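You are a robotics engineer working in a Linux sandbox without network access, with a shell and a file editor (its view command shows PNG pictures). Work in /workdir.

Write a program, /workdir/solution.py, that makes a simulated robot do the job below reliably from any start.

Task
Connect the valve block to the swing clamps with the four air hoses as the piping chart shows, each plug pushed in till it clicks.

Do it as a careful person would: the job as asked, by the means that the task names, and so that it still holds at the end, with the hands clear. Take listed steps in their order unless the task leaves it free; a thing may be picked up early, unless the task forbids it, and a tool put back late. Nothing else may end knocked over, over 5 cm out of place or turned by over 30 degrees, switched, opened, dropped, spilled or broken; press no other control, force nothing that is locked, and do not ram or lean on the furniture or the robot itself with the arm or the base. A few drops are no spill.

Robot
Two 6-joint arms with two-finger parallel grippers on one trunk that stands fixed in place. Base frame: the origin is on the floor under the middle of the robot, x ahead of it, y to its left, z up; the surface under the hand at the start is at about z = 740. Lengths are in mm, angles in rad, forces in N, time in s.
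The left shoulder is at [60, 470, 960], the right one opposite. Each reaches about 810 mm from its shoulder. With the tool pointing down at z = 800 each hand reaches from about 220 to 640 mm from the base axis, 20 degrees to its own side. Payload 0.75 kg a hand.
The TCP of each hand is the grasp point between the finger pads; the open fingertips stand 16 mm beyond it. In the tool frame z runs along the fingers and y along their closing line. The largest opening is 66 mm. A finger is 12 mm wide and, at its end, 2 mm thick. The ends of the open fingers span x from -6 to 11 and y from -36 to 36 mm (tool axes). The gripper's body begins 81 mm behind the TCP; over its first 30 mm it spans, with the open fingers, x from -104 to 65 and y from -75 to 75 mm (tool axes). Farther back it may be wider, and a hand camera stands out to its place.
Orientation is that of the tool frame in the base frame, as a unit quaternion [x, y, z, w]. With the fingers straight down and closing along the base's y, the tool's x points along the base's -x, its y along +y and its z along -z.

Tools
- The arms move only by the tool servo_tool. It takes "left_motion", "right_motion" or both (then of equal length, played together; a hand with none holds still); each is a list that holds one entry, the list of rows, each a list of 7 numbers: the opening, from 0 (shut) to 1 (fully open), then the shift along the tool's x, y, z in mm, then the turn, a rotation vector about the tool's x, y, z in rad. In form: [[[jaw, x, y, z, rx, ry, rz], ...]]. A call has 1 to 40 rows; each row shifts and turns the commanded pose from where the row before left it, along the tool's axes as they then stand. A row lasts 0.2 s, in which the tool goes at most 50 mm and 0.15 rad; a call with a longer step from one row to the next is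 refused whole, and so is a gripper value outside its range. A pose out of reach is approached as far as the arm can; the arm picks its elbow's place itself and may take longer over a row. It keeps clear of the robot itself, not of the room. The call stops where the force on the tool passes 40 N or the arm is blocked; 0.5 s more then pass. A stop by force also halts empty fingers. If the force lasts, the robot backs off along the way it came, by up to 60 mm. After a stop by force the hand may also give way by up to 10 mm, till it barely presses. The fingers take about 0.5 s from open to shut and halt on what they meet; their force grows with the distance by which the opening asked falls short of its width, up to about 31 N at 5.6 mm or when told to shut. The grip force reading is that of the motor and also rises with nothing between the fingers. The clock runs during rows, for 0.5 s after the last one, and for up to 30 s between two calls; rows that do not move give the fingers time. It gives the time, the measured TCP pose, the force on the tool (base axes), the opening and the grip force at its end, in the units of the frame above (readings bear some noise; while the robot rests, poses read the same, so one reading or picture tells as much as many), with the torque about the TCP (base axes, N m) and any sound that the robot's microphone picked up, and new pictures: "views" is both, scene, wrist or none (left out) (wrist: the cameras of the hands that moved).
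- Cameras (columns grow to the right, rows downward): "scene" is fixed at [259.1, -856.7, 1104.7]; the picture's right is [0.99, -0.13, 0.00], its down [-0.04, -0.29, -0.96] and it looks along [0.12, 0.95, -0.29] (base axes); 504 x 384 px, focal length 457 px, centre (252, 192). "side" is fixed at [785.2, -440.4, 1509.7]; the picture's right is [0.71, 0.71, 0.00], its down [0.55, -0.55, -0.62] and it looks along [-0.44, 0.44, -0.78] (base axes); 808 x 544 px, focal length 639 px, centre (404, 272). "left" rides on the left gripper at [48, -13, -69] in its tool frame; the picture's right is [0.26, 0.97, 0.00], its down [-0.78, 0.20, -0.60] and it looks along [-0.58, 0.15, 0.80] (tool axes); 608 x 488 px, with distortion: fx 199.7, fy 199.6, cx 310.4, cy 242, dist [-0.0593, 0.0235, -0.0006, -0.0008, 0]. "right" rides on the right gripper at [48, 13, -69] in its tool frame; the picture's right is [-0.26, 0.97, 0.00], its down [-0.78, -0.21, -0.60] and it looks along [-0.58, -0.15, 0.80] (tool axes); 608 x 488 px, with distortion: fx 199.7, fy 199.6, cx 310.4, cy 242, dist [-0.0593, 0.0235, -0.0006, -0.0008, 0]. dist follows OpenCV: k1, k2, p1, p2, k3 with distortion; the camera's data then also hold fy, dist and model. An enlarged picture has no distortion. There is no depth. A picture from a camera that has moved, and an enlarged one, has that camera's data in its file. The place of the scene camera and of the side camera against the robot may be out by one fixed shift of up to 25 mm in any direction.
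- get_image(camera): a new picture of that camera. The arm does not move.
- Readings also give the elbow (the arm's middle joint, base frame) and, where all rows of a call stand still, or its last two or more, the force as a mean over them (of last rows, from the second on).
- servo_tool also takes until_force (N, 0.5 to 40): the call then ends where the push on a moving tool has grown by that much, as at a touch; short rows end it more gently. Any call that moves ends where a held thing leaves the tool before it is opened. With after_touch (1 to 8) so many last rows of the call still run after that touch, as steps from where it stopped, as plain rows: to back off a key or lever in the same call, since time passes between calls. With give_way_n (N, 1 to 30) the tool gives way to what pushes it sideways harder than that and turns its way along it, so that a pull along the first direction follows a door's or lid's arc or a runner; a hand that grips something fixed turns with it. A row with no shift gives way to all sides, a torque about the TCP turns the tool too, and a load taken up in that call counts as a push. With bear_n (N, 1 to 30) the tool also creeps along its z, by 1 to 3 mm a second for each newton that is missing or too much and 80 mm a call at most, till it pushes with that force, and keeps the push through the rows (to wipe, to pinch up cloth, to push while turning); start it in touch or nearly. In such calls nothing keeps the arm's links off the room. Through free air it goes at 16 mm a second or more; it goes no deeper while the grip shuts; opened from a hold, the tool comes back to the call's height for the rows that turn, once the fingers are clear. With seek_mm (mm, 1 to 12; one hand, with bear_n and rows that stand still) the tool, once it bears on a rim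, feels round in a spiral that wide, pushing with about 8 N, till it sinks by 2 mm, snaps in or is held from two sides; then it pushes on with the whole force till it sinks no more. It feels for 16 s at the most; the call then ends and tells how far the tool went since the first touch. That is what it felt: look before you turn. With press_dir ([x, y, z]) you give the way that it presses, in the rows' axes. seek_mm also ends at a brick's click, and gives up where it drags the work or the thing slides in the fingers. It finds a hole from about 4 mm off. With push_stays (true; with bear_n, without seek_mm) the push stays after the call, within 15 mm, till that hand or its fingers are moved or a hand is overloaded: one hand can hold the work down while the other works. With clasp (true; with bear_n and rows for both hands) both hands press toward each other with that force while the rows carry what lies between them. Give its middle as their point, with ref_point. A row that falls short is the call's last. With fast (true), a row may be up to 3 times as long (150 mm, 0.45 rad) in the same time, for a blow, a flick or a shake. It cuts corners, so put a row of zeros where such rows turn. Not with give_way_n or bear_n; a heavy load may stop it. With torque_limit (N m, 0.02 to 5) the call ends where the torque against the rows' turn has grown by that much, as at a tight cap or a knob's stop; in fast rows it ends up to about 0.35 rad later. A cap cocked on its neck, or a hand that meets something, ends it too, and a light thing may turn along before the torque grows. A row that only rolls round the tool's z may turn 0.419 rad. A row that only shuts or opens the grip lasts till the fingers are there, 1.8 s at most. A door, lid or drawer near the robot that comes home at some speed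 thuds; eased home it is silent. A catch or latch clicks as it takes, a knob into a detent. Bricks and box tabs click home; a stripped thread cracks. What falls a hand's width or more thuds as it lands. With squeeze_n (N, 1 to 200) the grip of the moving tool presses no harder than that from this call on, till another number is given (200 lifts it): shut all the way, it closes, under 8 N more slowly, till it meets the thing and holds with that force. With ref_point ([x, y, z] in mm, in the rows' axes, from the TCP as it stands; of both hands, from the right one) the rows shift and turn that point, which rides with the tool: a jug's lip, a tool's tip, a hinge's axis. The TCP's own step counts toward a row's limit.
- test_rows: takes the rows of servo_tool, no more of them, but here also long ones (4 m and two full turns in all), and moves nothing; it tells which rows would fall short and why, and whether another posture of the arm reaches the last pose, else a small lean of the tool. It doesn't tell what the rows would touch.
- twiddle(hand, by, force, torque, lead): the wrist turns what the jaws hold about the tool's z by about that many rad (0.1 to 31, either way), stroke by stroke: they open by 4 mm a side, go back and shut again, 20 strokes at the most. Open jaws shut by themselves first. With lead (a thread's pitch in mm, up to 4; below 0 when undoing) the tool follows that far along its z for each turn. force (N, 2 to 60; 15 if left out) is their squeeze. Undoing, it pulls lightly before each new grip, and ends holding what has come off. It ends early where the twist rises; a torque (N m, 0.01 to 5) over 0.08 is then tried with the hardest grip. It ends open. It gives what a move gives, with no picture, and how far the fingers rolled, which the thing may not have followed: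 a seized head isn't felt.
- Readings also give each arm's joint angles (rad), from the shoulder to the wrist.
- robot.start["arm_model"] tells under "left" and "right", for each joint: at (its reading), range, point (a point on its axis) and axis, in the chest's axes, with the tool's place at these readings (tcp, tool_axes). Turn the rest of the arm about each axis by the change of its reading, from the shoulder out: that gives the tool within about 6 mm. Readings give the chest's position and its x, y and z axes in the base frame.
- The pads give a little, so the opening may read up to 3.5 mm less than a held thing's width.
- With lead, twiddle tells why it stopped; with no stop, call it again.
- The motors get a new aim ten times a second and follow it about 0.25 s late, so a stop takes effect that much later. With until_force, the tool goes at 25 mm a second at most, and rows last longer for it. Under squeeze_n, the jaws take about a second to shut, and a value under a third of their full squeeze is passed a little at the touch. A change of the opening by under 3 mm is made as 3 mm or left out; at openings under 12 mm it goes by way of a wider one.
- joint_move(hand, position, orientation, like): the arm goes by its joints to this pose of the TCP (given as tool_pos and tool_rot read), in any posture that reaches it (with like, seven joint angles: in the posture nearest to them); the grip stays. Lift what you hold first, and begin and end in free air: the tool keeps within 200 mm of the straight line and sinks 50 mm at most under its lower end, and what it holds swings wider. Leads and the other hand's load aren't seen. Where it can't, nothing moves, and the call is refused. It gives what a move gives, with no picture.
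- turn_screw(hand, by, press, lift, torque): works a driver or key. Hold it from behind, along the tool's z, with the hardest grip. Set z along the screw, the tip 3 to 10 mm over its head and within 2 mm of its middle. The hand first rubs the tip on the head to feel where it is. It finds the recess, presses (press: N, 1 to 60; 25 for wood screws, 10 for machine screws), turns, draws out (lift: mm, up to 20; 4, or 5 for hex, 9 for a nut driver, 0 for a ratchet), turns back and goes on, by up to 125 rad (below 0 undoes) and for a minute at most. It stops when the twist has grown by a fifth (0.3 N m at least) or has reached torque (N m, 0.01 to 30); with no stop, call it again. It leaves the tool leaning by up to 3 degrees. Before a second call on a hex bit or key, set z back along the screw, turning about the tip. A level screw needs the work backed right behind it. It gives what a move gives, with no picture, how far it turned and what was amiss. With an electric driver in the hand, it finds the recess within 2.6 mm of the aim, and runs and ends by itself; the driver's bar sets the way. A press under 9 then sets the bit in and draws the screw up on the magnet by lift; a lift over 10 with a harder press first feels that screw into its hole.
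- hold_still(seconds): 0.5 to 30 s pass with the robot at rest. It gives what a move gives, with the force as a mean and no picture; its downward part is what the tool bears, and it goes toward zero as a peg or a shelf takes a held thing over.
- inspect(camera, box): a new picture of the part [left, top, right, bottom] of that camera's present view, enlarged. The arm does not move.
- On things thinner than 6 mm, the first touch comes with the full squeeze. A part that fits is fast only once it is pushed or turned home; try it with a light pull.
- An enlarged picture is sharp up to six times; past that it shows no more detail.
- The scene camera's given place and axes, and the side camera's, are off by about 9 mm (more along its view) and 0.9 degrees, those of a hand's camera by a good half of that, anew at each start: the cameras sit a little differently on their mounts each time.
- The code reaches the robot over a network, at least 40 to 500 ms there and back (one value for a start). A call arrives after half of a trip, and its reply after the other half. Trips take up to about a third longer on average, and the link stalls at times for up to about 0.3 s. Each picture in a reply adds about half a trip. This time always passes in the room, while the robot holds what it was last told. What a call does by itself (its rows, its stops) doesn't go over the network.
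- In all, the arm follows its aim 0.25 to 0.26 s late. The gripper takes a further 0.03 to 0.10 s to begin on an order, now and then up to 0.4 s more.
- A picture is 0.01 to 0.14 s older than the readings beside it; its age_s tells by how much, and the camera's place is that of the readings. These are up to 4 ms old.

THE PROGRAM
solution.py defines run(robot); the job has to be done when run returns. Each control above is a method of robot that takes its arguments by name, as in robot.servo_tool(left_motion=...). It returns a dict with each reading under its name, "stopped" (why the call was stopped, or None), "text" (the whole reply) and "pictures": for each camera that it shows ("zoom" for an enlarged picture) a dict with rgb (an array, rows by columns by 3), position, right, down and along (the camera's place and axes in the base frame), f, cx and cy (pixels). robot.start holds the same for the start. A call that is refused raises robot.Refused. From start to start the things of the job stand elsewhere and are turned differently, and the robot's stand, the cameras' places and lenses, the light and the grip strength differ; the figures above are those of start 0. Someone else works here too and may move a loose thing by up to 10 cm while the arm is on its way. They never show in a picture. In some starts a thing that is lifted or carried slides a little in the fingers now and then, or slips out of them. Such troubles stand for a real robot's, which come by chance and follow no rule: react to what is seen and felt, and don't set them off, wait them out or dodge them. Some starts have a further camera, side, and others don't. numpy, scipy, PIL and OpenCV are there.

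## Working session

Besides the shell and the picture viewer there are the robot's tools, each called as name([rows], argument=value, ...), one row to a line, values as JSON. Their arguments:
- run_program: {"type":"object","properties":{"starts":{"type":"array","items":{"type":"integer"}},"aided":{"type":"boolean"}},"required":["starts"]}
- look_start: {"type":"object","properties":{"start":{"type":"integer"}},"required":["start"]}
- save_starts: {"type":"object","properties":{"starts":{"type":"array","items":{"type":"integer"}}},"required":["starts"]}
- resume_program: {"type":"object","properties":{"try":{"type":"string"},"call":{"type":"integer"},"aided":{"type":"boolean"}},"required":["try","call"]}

Start 0 reads:
t: 0.0
left_tool_pos: [345.5, 74.1, 1036.9]
left_tool_rot: [0.003, 1.0, 0.01, -0.007]
left_ft_force: [-0.7, -0.2, 0.1]
left_moment: [-0.02, 0.03, 0.02]
left_grip_width: 66.0
left_grip_force: 0.1
left_joint angles: [0.946, 0.499, 0.0, 0.934, 0.0, 1.735, 0.939]
left_elbow: [174.0, 311.0, 1195.1]
right_tool_pos: [290.8, -202.1, 1100.6]
right_tool_rot: [-0.001, 1.0, -0.007, -0.005]
right_ft_force: [0.2, 0.1, -0.5]
right_moment: [0.01, 0.05, 0.04]
right_grip_width: 66.0
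right_grip_force: 0.0
right_joint angles: [0.86, 0.0, 0.0, 1.435, 0.0, 1.724, 0.857]
right_elbow: [98.9, -425.0, 1260.0]
chest position: [0.1, -0.1, 960.0]
chest axes: [[1.0, 0.0, 0.0], [0.0, 1.0, 0.0], [0.0, 0.0, 1.0]]
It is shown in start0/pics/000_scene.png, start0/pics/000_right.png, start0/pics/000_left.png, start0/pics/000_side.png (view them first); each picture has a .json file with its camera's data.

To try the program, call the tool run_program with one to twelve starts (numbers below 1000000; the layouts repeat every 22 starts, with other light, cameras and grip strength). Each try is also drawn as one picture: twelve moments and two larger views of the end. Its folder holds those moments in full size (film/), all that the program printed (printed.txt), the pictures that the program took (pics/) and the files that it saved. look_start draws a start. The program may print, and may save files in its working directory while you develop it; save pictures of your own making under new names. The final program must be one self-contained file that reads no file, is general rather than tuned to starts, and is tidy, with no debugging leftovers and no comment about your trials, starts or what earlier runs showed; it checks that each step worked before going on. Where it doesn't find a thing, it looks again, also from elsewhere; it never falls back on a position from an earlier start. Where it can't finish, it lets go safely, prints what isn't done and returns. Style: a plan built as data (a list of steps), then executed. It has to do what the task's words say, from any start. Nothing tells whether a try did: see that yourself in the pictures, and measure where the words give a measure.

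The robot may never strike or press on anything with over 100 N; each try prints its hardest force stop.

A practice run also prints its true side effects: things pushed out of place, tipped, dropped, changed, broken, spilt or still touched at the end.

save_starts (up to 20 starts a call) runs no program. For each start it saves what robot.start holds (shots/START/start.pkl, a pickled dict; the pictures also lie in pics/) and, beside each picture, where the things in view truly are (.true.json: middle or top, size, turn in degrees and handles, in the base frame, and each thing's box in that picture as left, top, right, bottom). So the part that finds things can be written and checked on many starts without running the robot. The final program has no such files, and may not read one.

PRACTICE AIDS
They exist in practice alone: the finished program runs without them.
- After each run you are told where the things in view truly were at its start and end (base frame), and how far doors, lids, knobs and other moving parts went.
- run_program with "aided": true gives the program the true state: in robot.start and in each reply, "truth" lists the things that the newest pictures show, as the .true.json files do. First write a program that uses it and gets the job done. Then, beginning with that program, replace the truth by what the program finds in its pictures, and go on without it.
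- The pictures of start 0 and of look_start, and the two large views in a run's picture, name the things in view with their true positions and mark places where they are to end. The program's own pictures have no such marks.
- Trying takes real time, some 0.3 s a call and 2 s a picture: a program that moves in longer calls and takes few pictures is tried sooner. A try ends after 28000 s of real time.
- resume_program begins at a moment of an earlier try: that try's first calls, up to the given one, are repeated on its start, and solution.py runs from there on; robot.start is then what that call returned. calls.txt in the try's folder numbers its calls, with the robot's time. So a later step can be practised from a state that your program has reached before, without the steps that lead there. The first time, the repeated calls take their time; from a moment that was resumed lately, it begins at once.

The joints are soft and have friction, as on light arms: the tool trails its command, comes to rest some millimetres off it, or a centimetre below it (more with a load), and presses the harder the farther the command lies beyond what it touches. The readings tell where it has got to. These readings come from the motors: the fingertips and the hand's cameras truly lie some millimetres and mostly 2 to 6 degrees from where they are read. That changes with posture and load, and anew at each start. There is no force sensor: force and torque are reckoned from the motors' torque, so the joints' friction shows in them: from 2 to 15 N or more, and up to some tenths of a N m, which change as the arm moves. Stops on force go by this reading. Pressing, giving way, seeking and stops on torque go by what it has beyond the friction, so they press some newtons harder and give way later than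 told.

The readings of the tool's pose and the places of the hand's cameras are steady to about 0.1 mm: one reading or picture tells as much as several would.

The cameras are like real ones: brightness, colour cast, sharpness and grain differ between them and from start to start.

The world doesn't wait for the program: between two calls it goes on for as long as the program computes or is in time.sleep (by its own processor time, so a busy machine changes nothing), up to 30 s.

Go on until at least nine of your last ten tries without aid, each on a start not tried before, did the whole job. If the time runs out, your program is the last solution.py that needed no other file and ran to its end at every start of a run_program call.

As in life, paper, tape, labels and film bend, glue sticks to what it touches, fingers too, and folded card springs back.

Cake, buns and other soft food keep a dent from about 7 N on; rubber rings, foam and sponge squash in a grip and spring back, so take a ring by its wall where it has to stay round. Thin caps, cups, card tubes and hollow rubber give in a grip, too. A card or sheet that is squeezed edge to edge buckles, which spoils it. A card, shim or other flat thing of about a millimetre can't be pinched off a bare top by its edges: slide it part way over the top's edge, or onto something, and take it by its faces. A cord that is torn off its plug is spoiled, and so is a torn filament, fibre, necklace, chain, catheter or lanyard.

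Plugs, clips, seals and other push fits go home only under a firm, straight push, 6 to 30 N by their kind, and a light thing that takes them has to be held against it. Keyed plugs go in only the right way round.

```bash
cd /workdir; ls -laR . | head -50; cat start0/pics/*.json; nproc; python3 -V; pip list 2>/dev/null | head -50
```

```text
.:
total 16
drwxr-xr-x  4 agent agent 4096 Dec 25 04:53 .
drwxr-xr-x 22 root  root  4096 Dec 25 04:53 ..
drwxr-xr-x  2 agent agent 4096 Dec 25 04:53 pics
drwxr-xr-x  3 agent agent 4096 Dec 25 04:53 start0

./pics:
total 8
drwxr-xr-x 2 agent agent 4096 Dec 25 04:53 .
drwxr-xr-x 4 agent agent 4096 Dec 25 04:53 ..

./start0:
total 12
drwxr-xr-x 3 agent agent 4096 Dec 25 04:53 .
drwxr-xr-x 4 agent agent 4096 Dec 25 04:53 ..
drwxr-xr-x 2 agent agent 4096 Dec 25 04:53 pics

./start0/pics:
total 1732
drwxr-xr-x 2 agent agent   4096 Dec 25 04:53 .
drwxr-xr-x 3 agent agent   4096 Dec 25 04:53 ..
-rw-r--r-- 1 agent agent    274 Jan  1  1970 000_left.json
-rw-r--r-- 1 agent agent 355735 Jan  1  1970 000_left.png
-rw-r--r-- 1 agent agent    278 Jan  1  1970 000_right.json
-rw-r--r-- 1 agent agent 436832 Jan  1  1970 000_right.png
-rw-r--r-- 1 agent agent    196 Jan  1  1970 000_scene.json
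-rw-r--r-- 1 agent agent 290537 Jan  1  1970 000_scene.png
-rw-r--r-- 1 agent agent    195 Jan  1  1970 000_side.json
-rw-r--r-- 1 agent agent 663475 Jan  1  1970 000_side.png
{"position": [299.5, 60.1, 1107.2], "right": [-0.2515, 0.9676, 0.022], "down": [0.7848, 0.1906, 0.5898], "along": [0.5665, 0.1656, -0.8072], "f": 199.7, "cx": 310.4, "cy": 242.0, "fy": 199.6, "dist": [-0.0593, 0.0235, -0.0006, -0.0008, 0], "model": "radial", "age_s": 0.024}{"position": [243.1, -188.6, 1170.8], "right": [0.2536, 0.9672, -0.0165], "down": [0.7827, -0.1952, 0.591], "along": [0.5684, -0.1627, -0.8065], "f": 199.7, "cx": 310.4, "cy": 242.0, "fy": 199.6, "dist": [-0.0593, 0.0235, -0.0006, -0.0008, 0], "model": "radial", "age_s": 0.032}{"position": [259.1, -856.7, 1104.7], "right": [0.9919, -0.1268, 0.0], "down": [-0.0374, -0.2926, -0.9555], "along": [0.1211, 0.9478, -0.295], "f": 457.4, "cx": 252.0, "cy": 192.0, "age_s": 0.035}{"position": [785.2, -440.4, 1509.7], "right": [0.7078, 0.7064, 0.0], "down": [0.553, -0.5541, -0.6223], "along": [-0.4396, 0.4405, -0.7828], "f": 638.9, "cx": 404.0, "cy": 272.0, "age_s": 0.024}2
Python 3.13.15
```

View /workdir/start0/pics/000_scene.png

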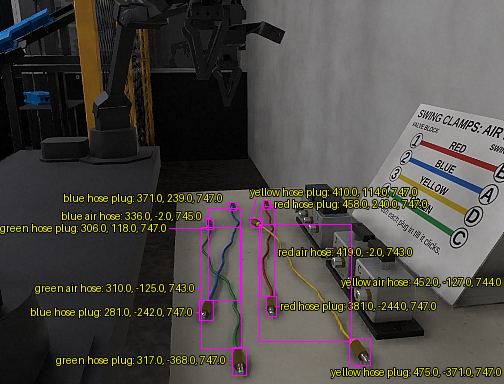

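View /workdir/start0/pics/000_side.png

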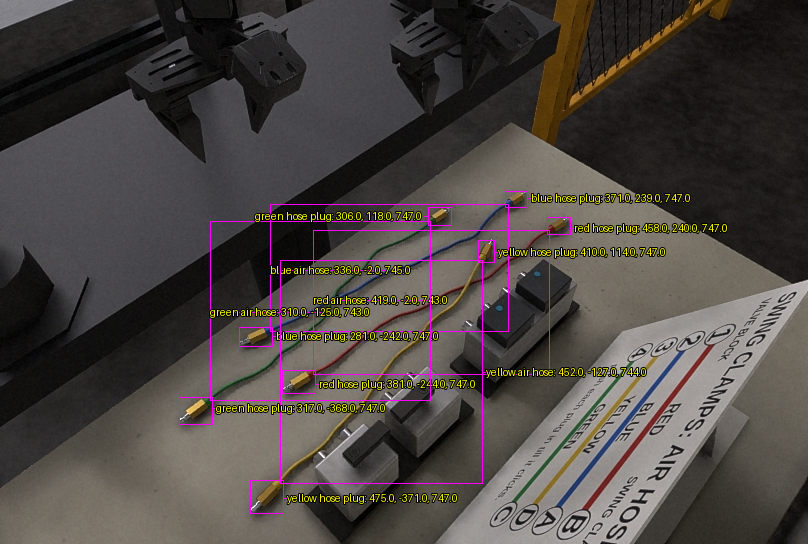

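View /workdir/start0/pics/000_left.png

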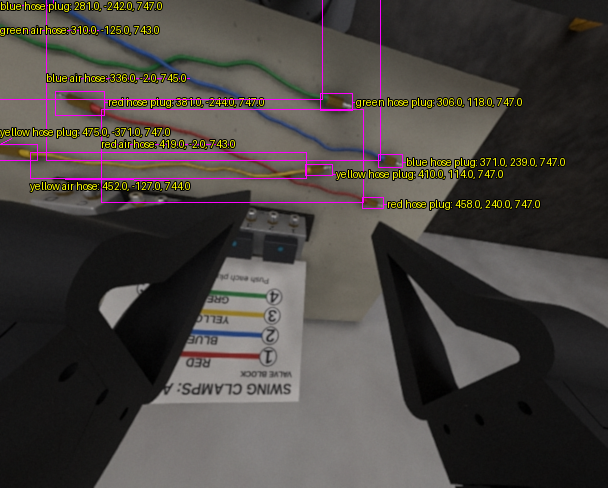

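View /workdir/start0/pics/000_right.png

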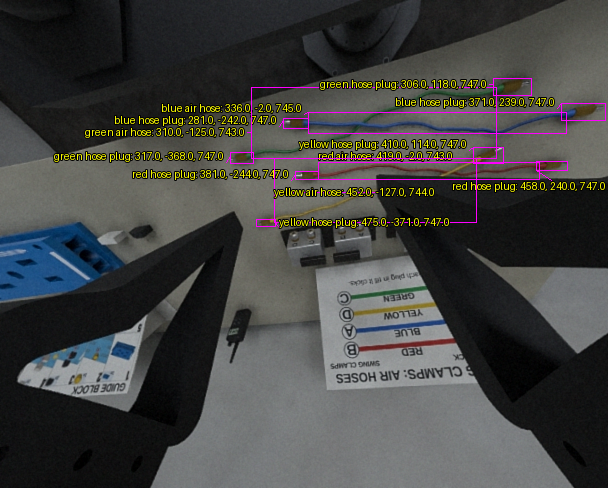

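save_starts(starts=[0,1,2,3,4,5,6,7,8,9,10,11,12,13,14,15,16,17,18,19])

```text
shots/0: start.pkl, pics/000_scene.true.json, pics/000_right.true.json, pics/000_left.true.json, pics/000_side.true.json
shots/1: start.pkl, pics/000_scene.true.json, pics/000_right.true.json, pics/000_left.true.json, pics/000_side.true.json
shots/2: start.pkl, pics/000_scene.true.json, pics/000_right.true.json, pics/000_left.true.json, pics/000_side.true.json
shots/3: start.pkl, pics/000_scene.true.json, pics/000_right.true.json, pics/000_left.true.json, pics/000_side.true.json
shots/4: start.pkl, pics/000_scene.true.json, pics/000_right.true.json, pics/000_left.true.json, pics/000_side.true.json
shots/5: start.pkl, pics/000_scene.true.json, pics/000_right.true.json, pics/000_left.true.json, pics/000_side.true.json
shots/6: start.pkl, pics/000_scene.true.json, pics/000_right.true.json, pics/000_left.true.json, pics/000_side.true.json
shots/7: start.pkl, pics/000_scene.true.json, pics/000_right.true.json, pics/000_left.true.json, pics/000_side.true.json
shots/8: start.pkl, pics/000_scene.true.json, pics/000_right.true.json, pics/000_left.true.json, pics/000_side.true.json
shots/9: start.pkl, pics/000_scene.true.json, pics/000_right.true.json, pics/000_left.true.json, pics/000_side.true.json
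shots/10: start.pkl, pics/000_scene.true.json, pics/000_right.true.json, pics/000_left.true.json, pics/000_side.true.json
shots/11: start.pkl, pics/000_scene.true.json, pics/000_right.true.json, pics/000_left.true.json, pics/000_side.true.json
shots/12: start.pkl, pics/000_scene.true.json, pics/000_right.true.json, pics/000_left.true.json, pics/000_side.true.json
shots/13: start.pkl, pics/000_scene.true.json, pics/000_right.true.json, pics/000_left.true.json, pics/000_side.true.json
shots/14: start.pkl, pics/000_scene.true.json, pics/000_right.true.json, pics/000_left.true.json, pics/000_side.true.json
shots/15: start.pkl, pics/000_scene.true.json, pics/000_right.true.json, pics/000_left.true.json, pics/000_side.true.json
shots/16: start.pkl, pics/000_scene.true.json, pics/000_right.true.json, pics/000_left.true.json, pics/000_side.true.json
shots/17: start.pkl, pics/000_scene.true.json, pics/000_right.true.json, pics/000_left.true.json, pics/000_side.true.json
shots/18: start.pkl, pics/000_scene.true.json, pics/000_right.true.json, pics/000_left.true.json, pics/000_side.true.json
shots/19: start.pkl, pics/000_scene.true.json, pics/000_right.true.json, pics/000_left.true.json, pics/000_side.true.json
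```

look_start(start=1)

```text
t: 0.0
left_tool_pos: [327.4, 134.6, 1031.4]
left_tool_rot: [0.001, 1.0, 0.008, -0.008]
left_ft_force: [-0.6, -0.1, 0.7]
left_moment: [0.0, -0.01, 0.01]
left_grip_width: 66.0
left_grip_force: 0.0
left_joint angles: [0.897, 0.255, 0.0, 1.33, 0.002, 1.58, 0.894]
left_elbow: [143.0, 366.2, 1235.1]
right_tool_pos: [378.0, -176.5, 991.5]
right_tool_rot: [-0.003, 1.0, -0.006, -0.007]
right_ft_force: [-0.2, 0.6, 0.4]
right_moment: [-0.02, -0.02, 0.0]
right_grip_width: 66.0
right_grip_force: 0.0
right_joint angles: [0.745, 0.278, 0.0, 1.431, 0.002, 1.452, 0.738]
right_elbow: [162.0, -376.1, 1232.3]
chest position: [-0.1, -0.1, 960.0]
chest axes: [[1.0, 0.0, 0.0], [0.0, 1.0, 0.0], [0.0, 0.0, 1.0]]
pictures: runs/002_start1/pics/000_scene.png, runs/002_start1/pics/000_right.png, runs/002_start1/pics/000_left.png, runs/002_start1/pics/000_side.png
```

save_starts(starts=[20,21,22,23,24,25,26,27,28,29,30,31,32,33,34,35,36,37,38,39])

```text
shots/20: start.pkl, pics/000_scene.true.json, pics/000_right.true.json, pics/000_left.true.json, pics/000_side.true.json
shots/21: start.pkl, pics/000_scene.true.json, pics/000_right.true.json, pics/000_left.true.json, pics/000_side.true.json
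shots/22: start.pkl, pics/000_scene.true.json, pics/000_right.true.json, pics/000_left.true.json, pics/000_side.true.json
shots/23: start.pkl, pics/000_scene.true.json, pics/000_right.true.json, pics/000_left.true.json, pics/000_side.true.json
shots/24: start.pkl, pics/000_scene.true.json, pics/000_right.true.json, pics/000_left.true.json, pics/000_side.true.json
shots/25: start.pkl, pics/000_scene.true.json, pics/000_right.true.json, pics/000_left.true.json, pics/000_side.true.json
shots/26: start.pkl, pics/000_scene.true.json, pics/000_right.true.json, pics/000_left.true.json, pics/000_side.true.json
shots/27: start.pkl, pics/000_scene.true.json, pics/000_right.true.json, pics/000_left.true.json, pics/000_side.true.json
shots/28: start.pkl, pics/000_scene.true.json, pics/000_right.true.json, pics/000_left.true.json, pics/000_side.true.json
shots/29: start.pkl, pics/000_scene.true.json, pics/000_right.true.json, pics/000_left.true.json, pics/000_side.true.json
shots/30: start.pkl, pics/000_scene.true.json, pics/000_right.true.json, pics/000_left.true.json, pics/000_side.true.json
shots/31: start.pkl, pics/000_scene.true.json, pics/000_right.true.json, pics/000_left.true.json, pics/000_side.true.json
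shots/32: start.pkl, pics/000_scene.true.json, pics/000_right.true.json, pics/000_left.true.json, pics/000_side.true.json
shots/33: start.pkl, pics/000_scene.true.json, pics/000_right.true.json, pics/000_left.true.json, pics/000_side.true.json
shots/34: start.pkl, pics/000_scene.true.json, pics/000_right.true.json, pics/000_left.true.json, pics/000_side.true.json
shots/35: start.pkl, pics/000_scene.true.json, pics/000_right.true.json, pics/000_left.true.json, pics/000_side.true.json
shots/36: start.pkl, pics/000_scene.true.json, pics/000_right.true.json, pics/000_left.true.json, pics/000_side.true.json
shots/37: start.pkl, pics/000_scene.true.json, pics/000_right.true.json, pics/000_left.true.json, pics/000_side.true.json
shots/38: start.pkl, pics/000_scene.true.json, pics/000_right.true.json, pics/000_left.true.json, pics/000_side.true.json
shots/39: start.pkl, pics/000_scene.true.json, pics/000_right.true.json, pics/000_left.true.json, pics/000_side.true.json
```

```bash
cd /workdir; ls shots/0 shots/0/pics; cat shots/0/pics/000_side.true.json; python3 -c "
import pickle
d=pickle.load(open('shots/0/start.pkl','rb'))
for k,v in d.items():
    if k=='pictures':
        for c,p in v.items(): print(c,{a:(b if a!='rgb' else b.shape) for a,b in p.items()})
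    else: print(k,v)
"; python3 -c "import cv2,numpy,scipy,PIL;print(cv2.__version__,numpy.__version__,scipy.__version__,PIL.__version__)"; python3 -c "import matplotlib"; free -g
```

```text
shots/0:
pics
start.pkl

shots/0/pics:
000_left.json
000_left.png
000_left.true.json
000_right.json
000_right.png
000_right.true.json
000_scene.json
000_scene.png
000_scene.true.json
000_side.json
000_side.png
000_side.true.json
{"time_s": 0.0, "things": [{"name": "red air hose", "centre": [419.0, -2.0, 743.0], "corners": [[455.0, 217.0, 747.0], [384.0, -221.0, 747.0], [384.0, -221.0, 747.0], [455.0, 217.0, 747.0]], "top_z": 747.0, "box": [313, 230, 549, 374]}, {"name": "red hose plug", "centre": [458.0, 240.0, 747.0], "size": [14.0, 16.0, 47.0], "yaw": 63.0, "tilt": 90, "foot_top_z": [740.0, 754.0], "box": [547, 217, 570, 234]}, {"name": "red hose plug", "centre": [381.0, -244.0, 747.0], "size": [14.0, 16.0, 47.0], "yaw": 33.0, "tilt": 90, "foot_top_z": [740.0, 754.0], "box": [282, 370, 315, 393]}, {"name": "blue air hose", "centre": [336.0, -2.0, 745.0], "corners": [[369.0, 216.0, 747.0], [287.0, -219.0, 747.0], [287.0, -219.0, 747.0], [369.0, 216.0, 747.0]], "top_z": 748.0, "box": [270, 204, 508, 331]}, {"name": "blue hose plug", "centre": [371.0, 239.0, 747.0], "size": [14.0, 16.0, 47.0], "yaw": 44.0, "tilt": 90, "foot_top_z": [740.0, 754.0], "box": [505, 191, 527, 207]}, {"name": "blue hose plug", "centre": [281.0, -242.0, 747.0], "size": [14.0, 16.0, 47.0], "yaw": -95.0, "tilt": 90, "foot_top_z": [740.0, 754.0], "box": [239, 327, 272, 346]}, {"name": "yellow air hose", "centre": [452.0, -127.0, 744.0], "corners": [[418.0, 92.0, 748.0], [418.0, 92.0, 748.0], [473.0, -348.0, 747.0], [473.0, -348.0, 747.0]], "top_z": 748.0, "box": [280, 260, 482, 483]}, {"name": "yellow hose plug",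 "centre": [410.0, 114.0, 747.0], "size": [14.0, 16.0, 47.0], "yaw": -71.0, "tilt": 88, "foot_top_z": [739.0, 755.0], "box": [478, 240, 494, 262]}, {"name": "yellow hose plug", "centre": [475.0, -371.0, 747.0], "size": [14.0, 16.0, 47.0], "yaw": 70.0, "tilt": 90, "foot_top_z": [740.0, 754.0], "box": [250, 480, 283, 513]}, {"name": "green air hose", "centre": [310.0, -125.0, 743.0], "corners": [[304.0, 95.0, 747.0], [304.0, 95.0, 747.0], [318.0, -344.0, 747.0], [318.0, -344.0, 747.0]], "top_z": 747.0, "box": [210, 221, 430, 400]}, {"name": "green hose plug", "centre": [306.0, 118.0, 747.0], "size": [14.0, 16.0, 47.0], "yaw": -174.0, "tilt": 90, "foot_top_z": [740.0, 754.0], "box": [428, 207, 451, 225]}, {"name": "green hose plug", "centre": [317.0, -368.0, 747.0], "size": [14.0, 16.0, 47.0], "yaw": 158.0, "tilt": 90, "foot_top_z": [740.0, 754.0], "box": [179, 397, 212, 424]}]}stopped None
text t: 0.0
left_tool_pos: [345.5, 74.1, 1036.9]
left_tool_rot: [0.003, 1.0, 0.01, -0.007]
left_ft_force: [-0.7, -0.2, 0.1]
left_moment: [-0.02, 0.03, 0.02]
left_grip_width: 66.0
left_grip_force: 0.1
left_joint angles: [0.946, 0.499, 0.0, 0.934, 0.0, 1.735, 0.939]
left_elbow: [174.0, 311.0, 1195.1]
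right_tool_pos: [290.8, -202.1, 1100.6]
right_tool_rot: [-0.001, 1.0, -0.007, -0.005]
right_ft_force: [0.2, 0.1, -0.5]
right_moment: [0.01, 0.05, 0.04]
right_grip_width: 66.0
right_grip_force: 0.0
right_joint angles: [0.86, 0.0, 0.0, 1.435, 0.0, 1.724, 0.857]
right_elbow: [98.9, -425.0, 1260.0]
chest position: [0.1, -0.1, 960.0]
chest axes: [[1.0, 0.0, 0.0], [0.0, 1.0, 0.0], [0.0, 0.0, 1.0]]
t 0.0
left_tool_pos [345.5, 74.1, 1036.9]
left_tool_rot [0.003, 1.0, 0.01, -0.007]
left_ft_force [-0.7, -0.2, 0.1]
left_moment [-0.02, 0.03, 0.02]
left_grip_width 66.0
left_grip_force 0.1
left_joint angles [0.946, 0.499, 0.0, 0.934, 0.0, 1.735, 0.939]
left_elbow [174.0, 311.0, 1195.1]
right_tool_pos [290.8, -202.1, 1100.6]
right_tool_rot [-0.001, 1.0, -0.007, -0.005]
right_ft_force [0.2, 0.1, -0.5]
right_moment [0.01, 0.05, 0.04]
right_grip_width 66.0
right_grip_force 0.0
right_joint angles [0.86, 0.0, 0.0, 1.435, 0.0, 1.724, 0.857]
right_elbow [98.9, -425.0, 1260.0]
chest position [0.1, -0.1, 960.0]
chest axes [[1.0, 0.0, 0.0], [0.0, 1.0, 0.0], [0.0, 0.0, 1.0]]
scene {'position': array([ 259.1, -856.7, 1104.7]), 'right': array([ 0.9919, -0.1268,  0.    ]), 'down': array([-0.0374, -0.2926, -0.9555]), 'along': array([ 0.1211,  0.9478, -0.295 ]), 'f': 457.4, 'cx': 252.0, 'cy': 192.0, 'age_s': 0.035, 'rgb': (384, 504, 3)}
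right {'position': array([ 243.1, -188.6, 1170.8]), 'right': array([ 0.2536,  0.9672, -0.0165]), 'down': array([ 0.7827, -0.1952,  0.591 ]), 'along': array([ 0.5684, -0.1627, -0.8065]), 'f': 199.7, 'cx': 310.4, 'cy': 242.0, 'fy': 199.6, 'dist': array([-0.0593,  0.0235, -0.0006, -0.0008,  0.    ]), 'model': 'radial', 'age_s': 0.032, 'rgb': (488, 608, 3)}
left {'position': array([ 299.5,   60.1, 1107.2]), 'right': array([-0.2515,  0.9676,  0.022 ]), 'down': array([0.7848, 0.1906, 0.5898]), 'along': array([ 0.5665,  0.1656, -0.8072]), 'f': 199.7, 'cx': 310.4, 'cy': 242.0, 'fy': 199.6, 'dist': array([-0.0593,  0.0235, -0.0006, -0.0008,  0.    ]), 'model': 'radial', 'age_s': 0.024, 'rgb': (488, 608, 3)}
side {'position': array([ 785.2, -440.4, 1509.7]), 'right': array([0.7078, 0.7064, 0.    ]), 'down': array([ 0.553 , -0.5541, -0.6223]), 'along': array([-0.4396,  0.4405, -0.7828]), 'f': 638.9, 'cx': 404.0, 'cy': 272.0, 'age_s': 0.024, 'rgb': (544, 808, 3)}
arm_model {'left': {'at': [0.94614, 0.49847, 0.0, 0.93375, 0.00035, 1.73416, 0.93969], 'range': [[-3.05433, 3.05433], [-1.81514, 1.22173], [0.0, 0.0], [0.03491, 3.10669], [-3.05433, 3.05433], [-1.8326, 2.19911], [-3.05433, 3.05433]], 'point': [[60.0, 470.0, -48.0], [60.0, 470.0, 0.0], [60.0, 470.0, 0.0], [174.5, 311.2, 235.0], [290.3, 150.6, 262.6], [348.2, 70.2, 276.5], [346.7, 72.3, 171.8]], 'axis': [[0.0, 0.0, -1.0], [0.8111, 0.5848, 0.0], [0.0, 0.0, 0.0], [0.8111, 0.5848, 0.0], [-0.5792, 0.8034, -0.1382], [0.8112, 0.5848, -0.0004], [0.0148, -0.0199, 0.9997]], 'slides': [False, False, False, False, False, False, False], 'tcp': [345.4, 74.2, 76.8], 'tool_axes': [[-0.9999, 0.0055, 0.0141], [0.0058, 0.9998, 0.0198], [-0.014, 0.0199, -0.9997]]}, 'right': {'at': [0.85975, 0.0007, 0.0, 1.43484, 0.0, 1.72421, 0.85765], 'range':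 [[-3.05433, 3.05433], [-1.81514, 1.22173], [0.0, 0.0], [0.03491, 3.10669], [-3.05433, 3.05433], [-1.8326, 2.19911], [-3.05433, 3.05433]], 'point': [[60.0, -470.0, -48.1], [60.0, -470.0, 0.0], [60.0, -470.0, 0.0], [99.0, -424.7, 300.0], [228.3, -274.6, 326.9], [293.0, -199.5, 340.4], [291.7, -200.9, 235.7]], 'axis': [[0.0, 0.0, 1.0], [-0.7577, 0.6526, 0.0], [0.0, 0.0, 0.0], [-0.7577, 0.6526, 0.0], [0.6466, 0.7508, 0.1349], [-0.7577, 0.6526, 0.0], [-0.0118, -0.0136, -0.9998]], 'slides': [False, False, False, False, False, False, False], 'tcp': [290.7, -202.2, 140.7], 'tool_axes': [[-0.9999, -0.0013, 0.011], [-0.0015, 0.9999, -0.0136], [-0.011, -0.0136, -0.9998]]}}
4.12.0 2.3.5 1.16.1 12.3.0
               total        used        free      shared  buff/cache   available
Mem:               3           0           3           0           0           3
Swap:              0           0           0Traceback (most recent call last):
  File "<string>", line 1, in <module>
    import matplotlib
ModuleNotFoundError: No module named 'matplotlib'
```

```bash
cd /workdir; mkdir -p dev v; cat > dev/mont.py <<'E'
import cv2, numpy as np, sys
def mont(ims, cols, out, size=None, labels=None):
    ims=[cv2.imread(i) if isinstance(i,str) else i for i in ims]
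    ims=[i if i is not None else np.zeros((10,10,3),np.uint8) for i in ims]
    ims=[cv2.cvtColor(i,cv2.COLOR_GRAY2BGR) if i.ndim==2 else i for i in ims]
    if size is None: size=(ims[0].shape[1],ims[0].shape[0])
    ims=[cv2.resize(i,size,interpolation=cv2.INTER_AREA if i.shape[1]>size[0] else cv2.INTER_CUBIC) for i in ims]
    if labels:
        for i,l in zip(ims,labels): cv2.putText(i,str(l),(4,16),0,0.55,(0,255,255),1,cv2.LINE_AA)
    while len(ims)%cols: ims.append(np.zeros_like(ims[0]))
    cv2.imwrite(out,np.vstack([np.hstack(ims[i:i+cols]) for i in range(0,len(ims),cols)]))
if __name__=='__main__':
    out=sys.argv[1]; cols=int(sys.argv[2]); w,h=map(int,sys.argv[3].split('x'))
    mont(sys.argv[4:],cols,out,(w,h),[s.split('/')[-1] for s in sys.argv[4:]])
E
python3 -c "
import sys; sys.path.insert(0,'dev')
from mont import *
mont([f'shots/{i}/pics/000_side.png' for i in range(12)],3,'v/a.png',(640,430),list(range(12)))
mont([f'shots/{i}/pics/000_side.png' for i in range(12,24)],3,'v/b.png',(640,430),list(range(12,24)))
mont([f'shots/{i}/pics/000_scene.png' for i in range(12)],4,'v/c.png',None,list(range(12)))
"
```

```text
(no output)
```

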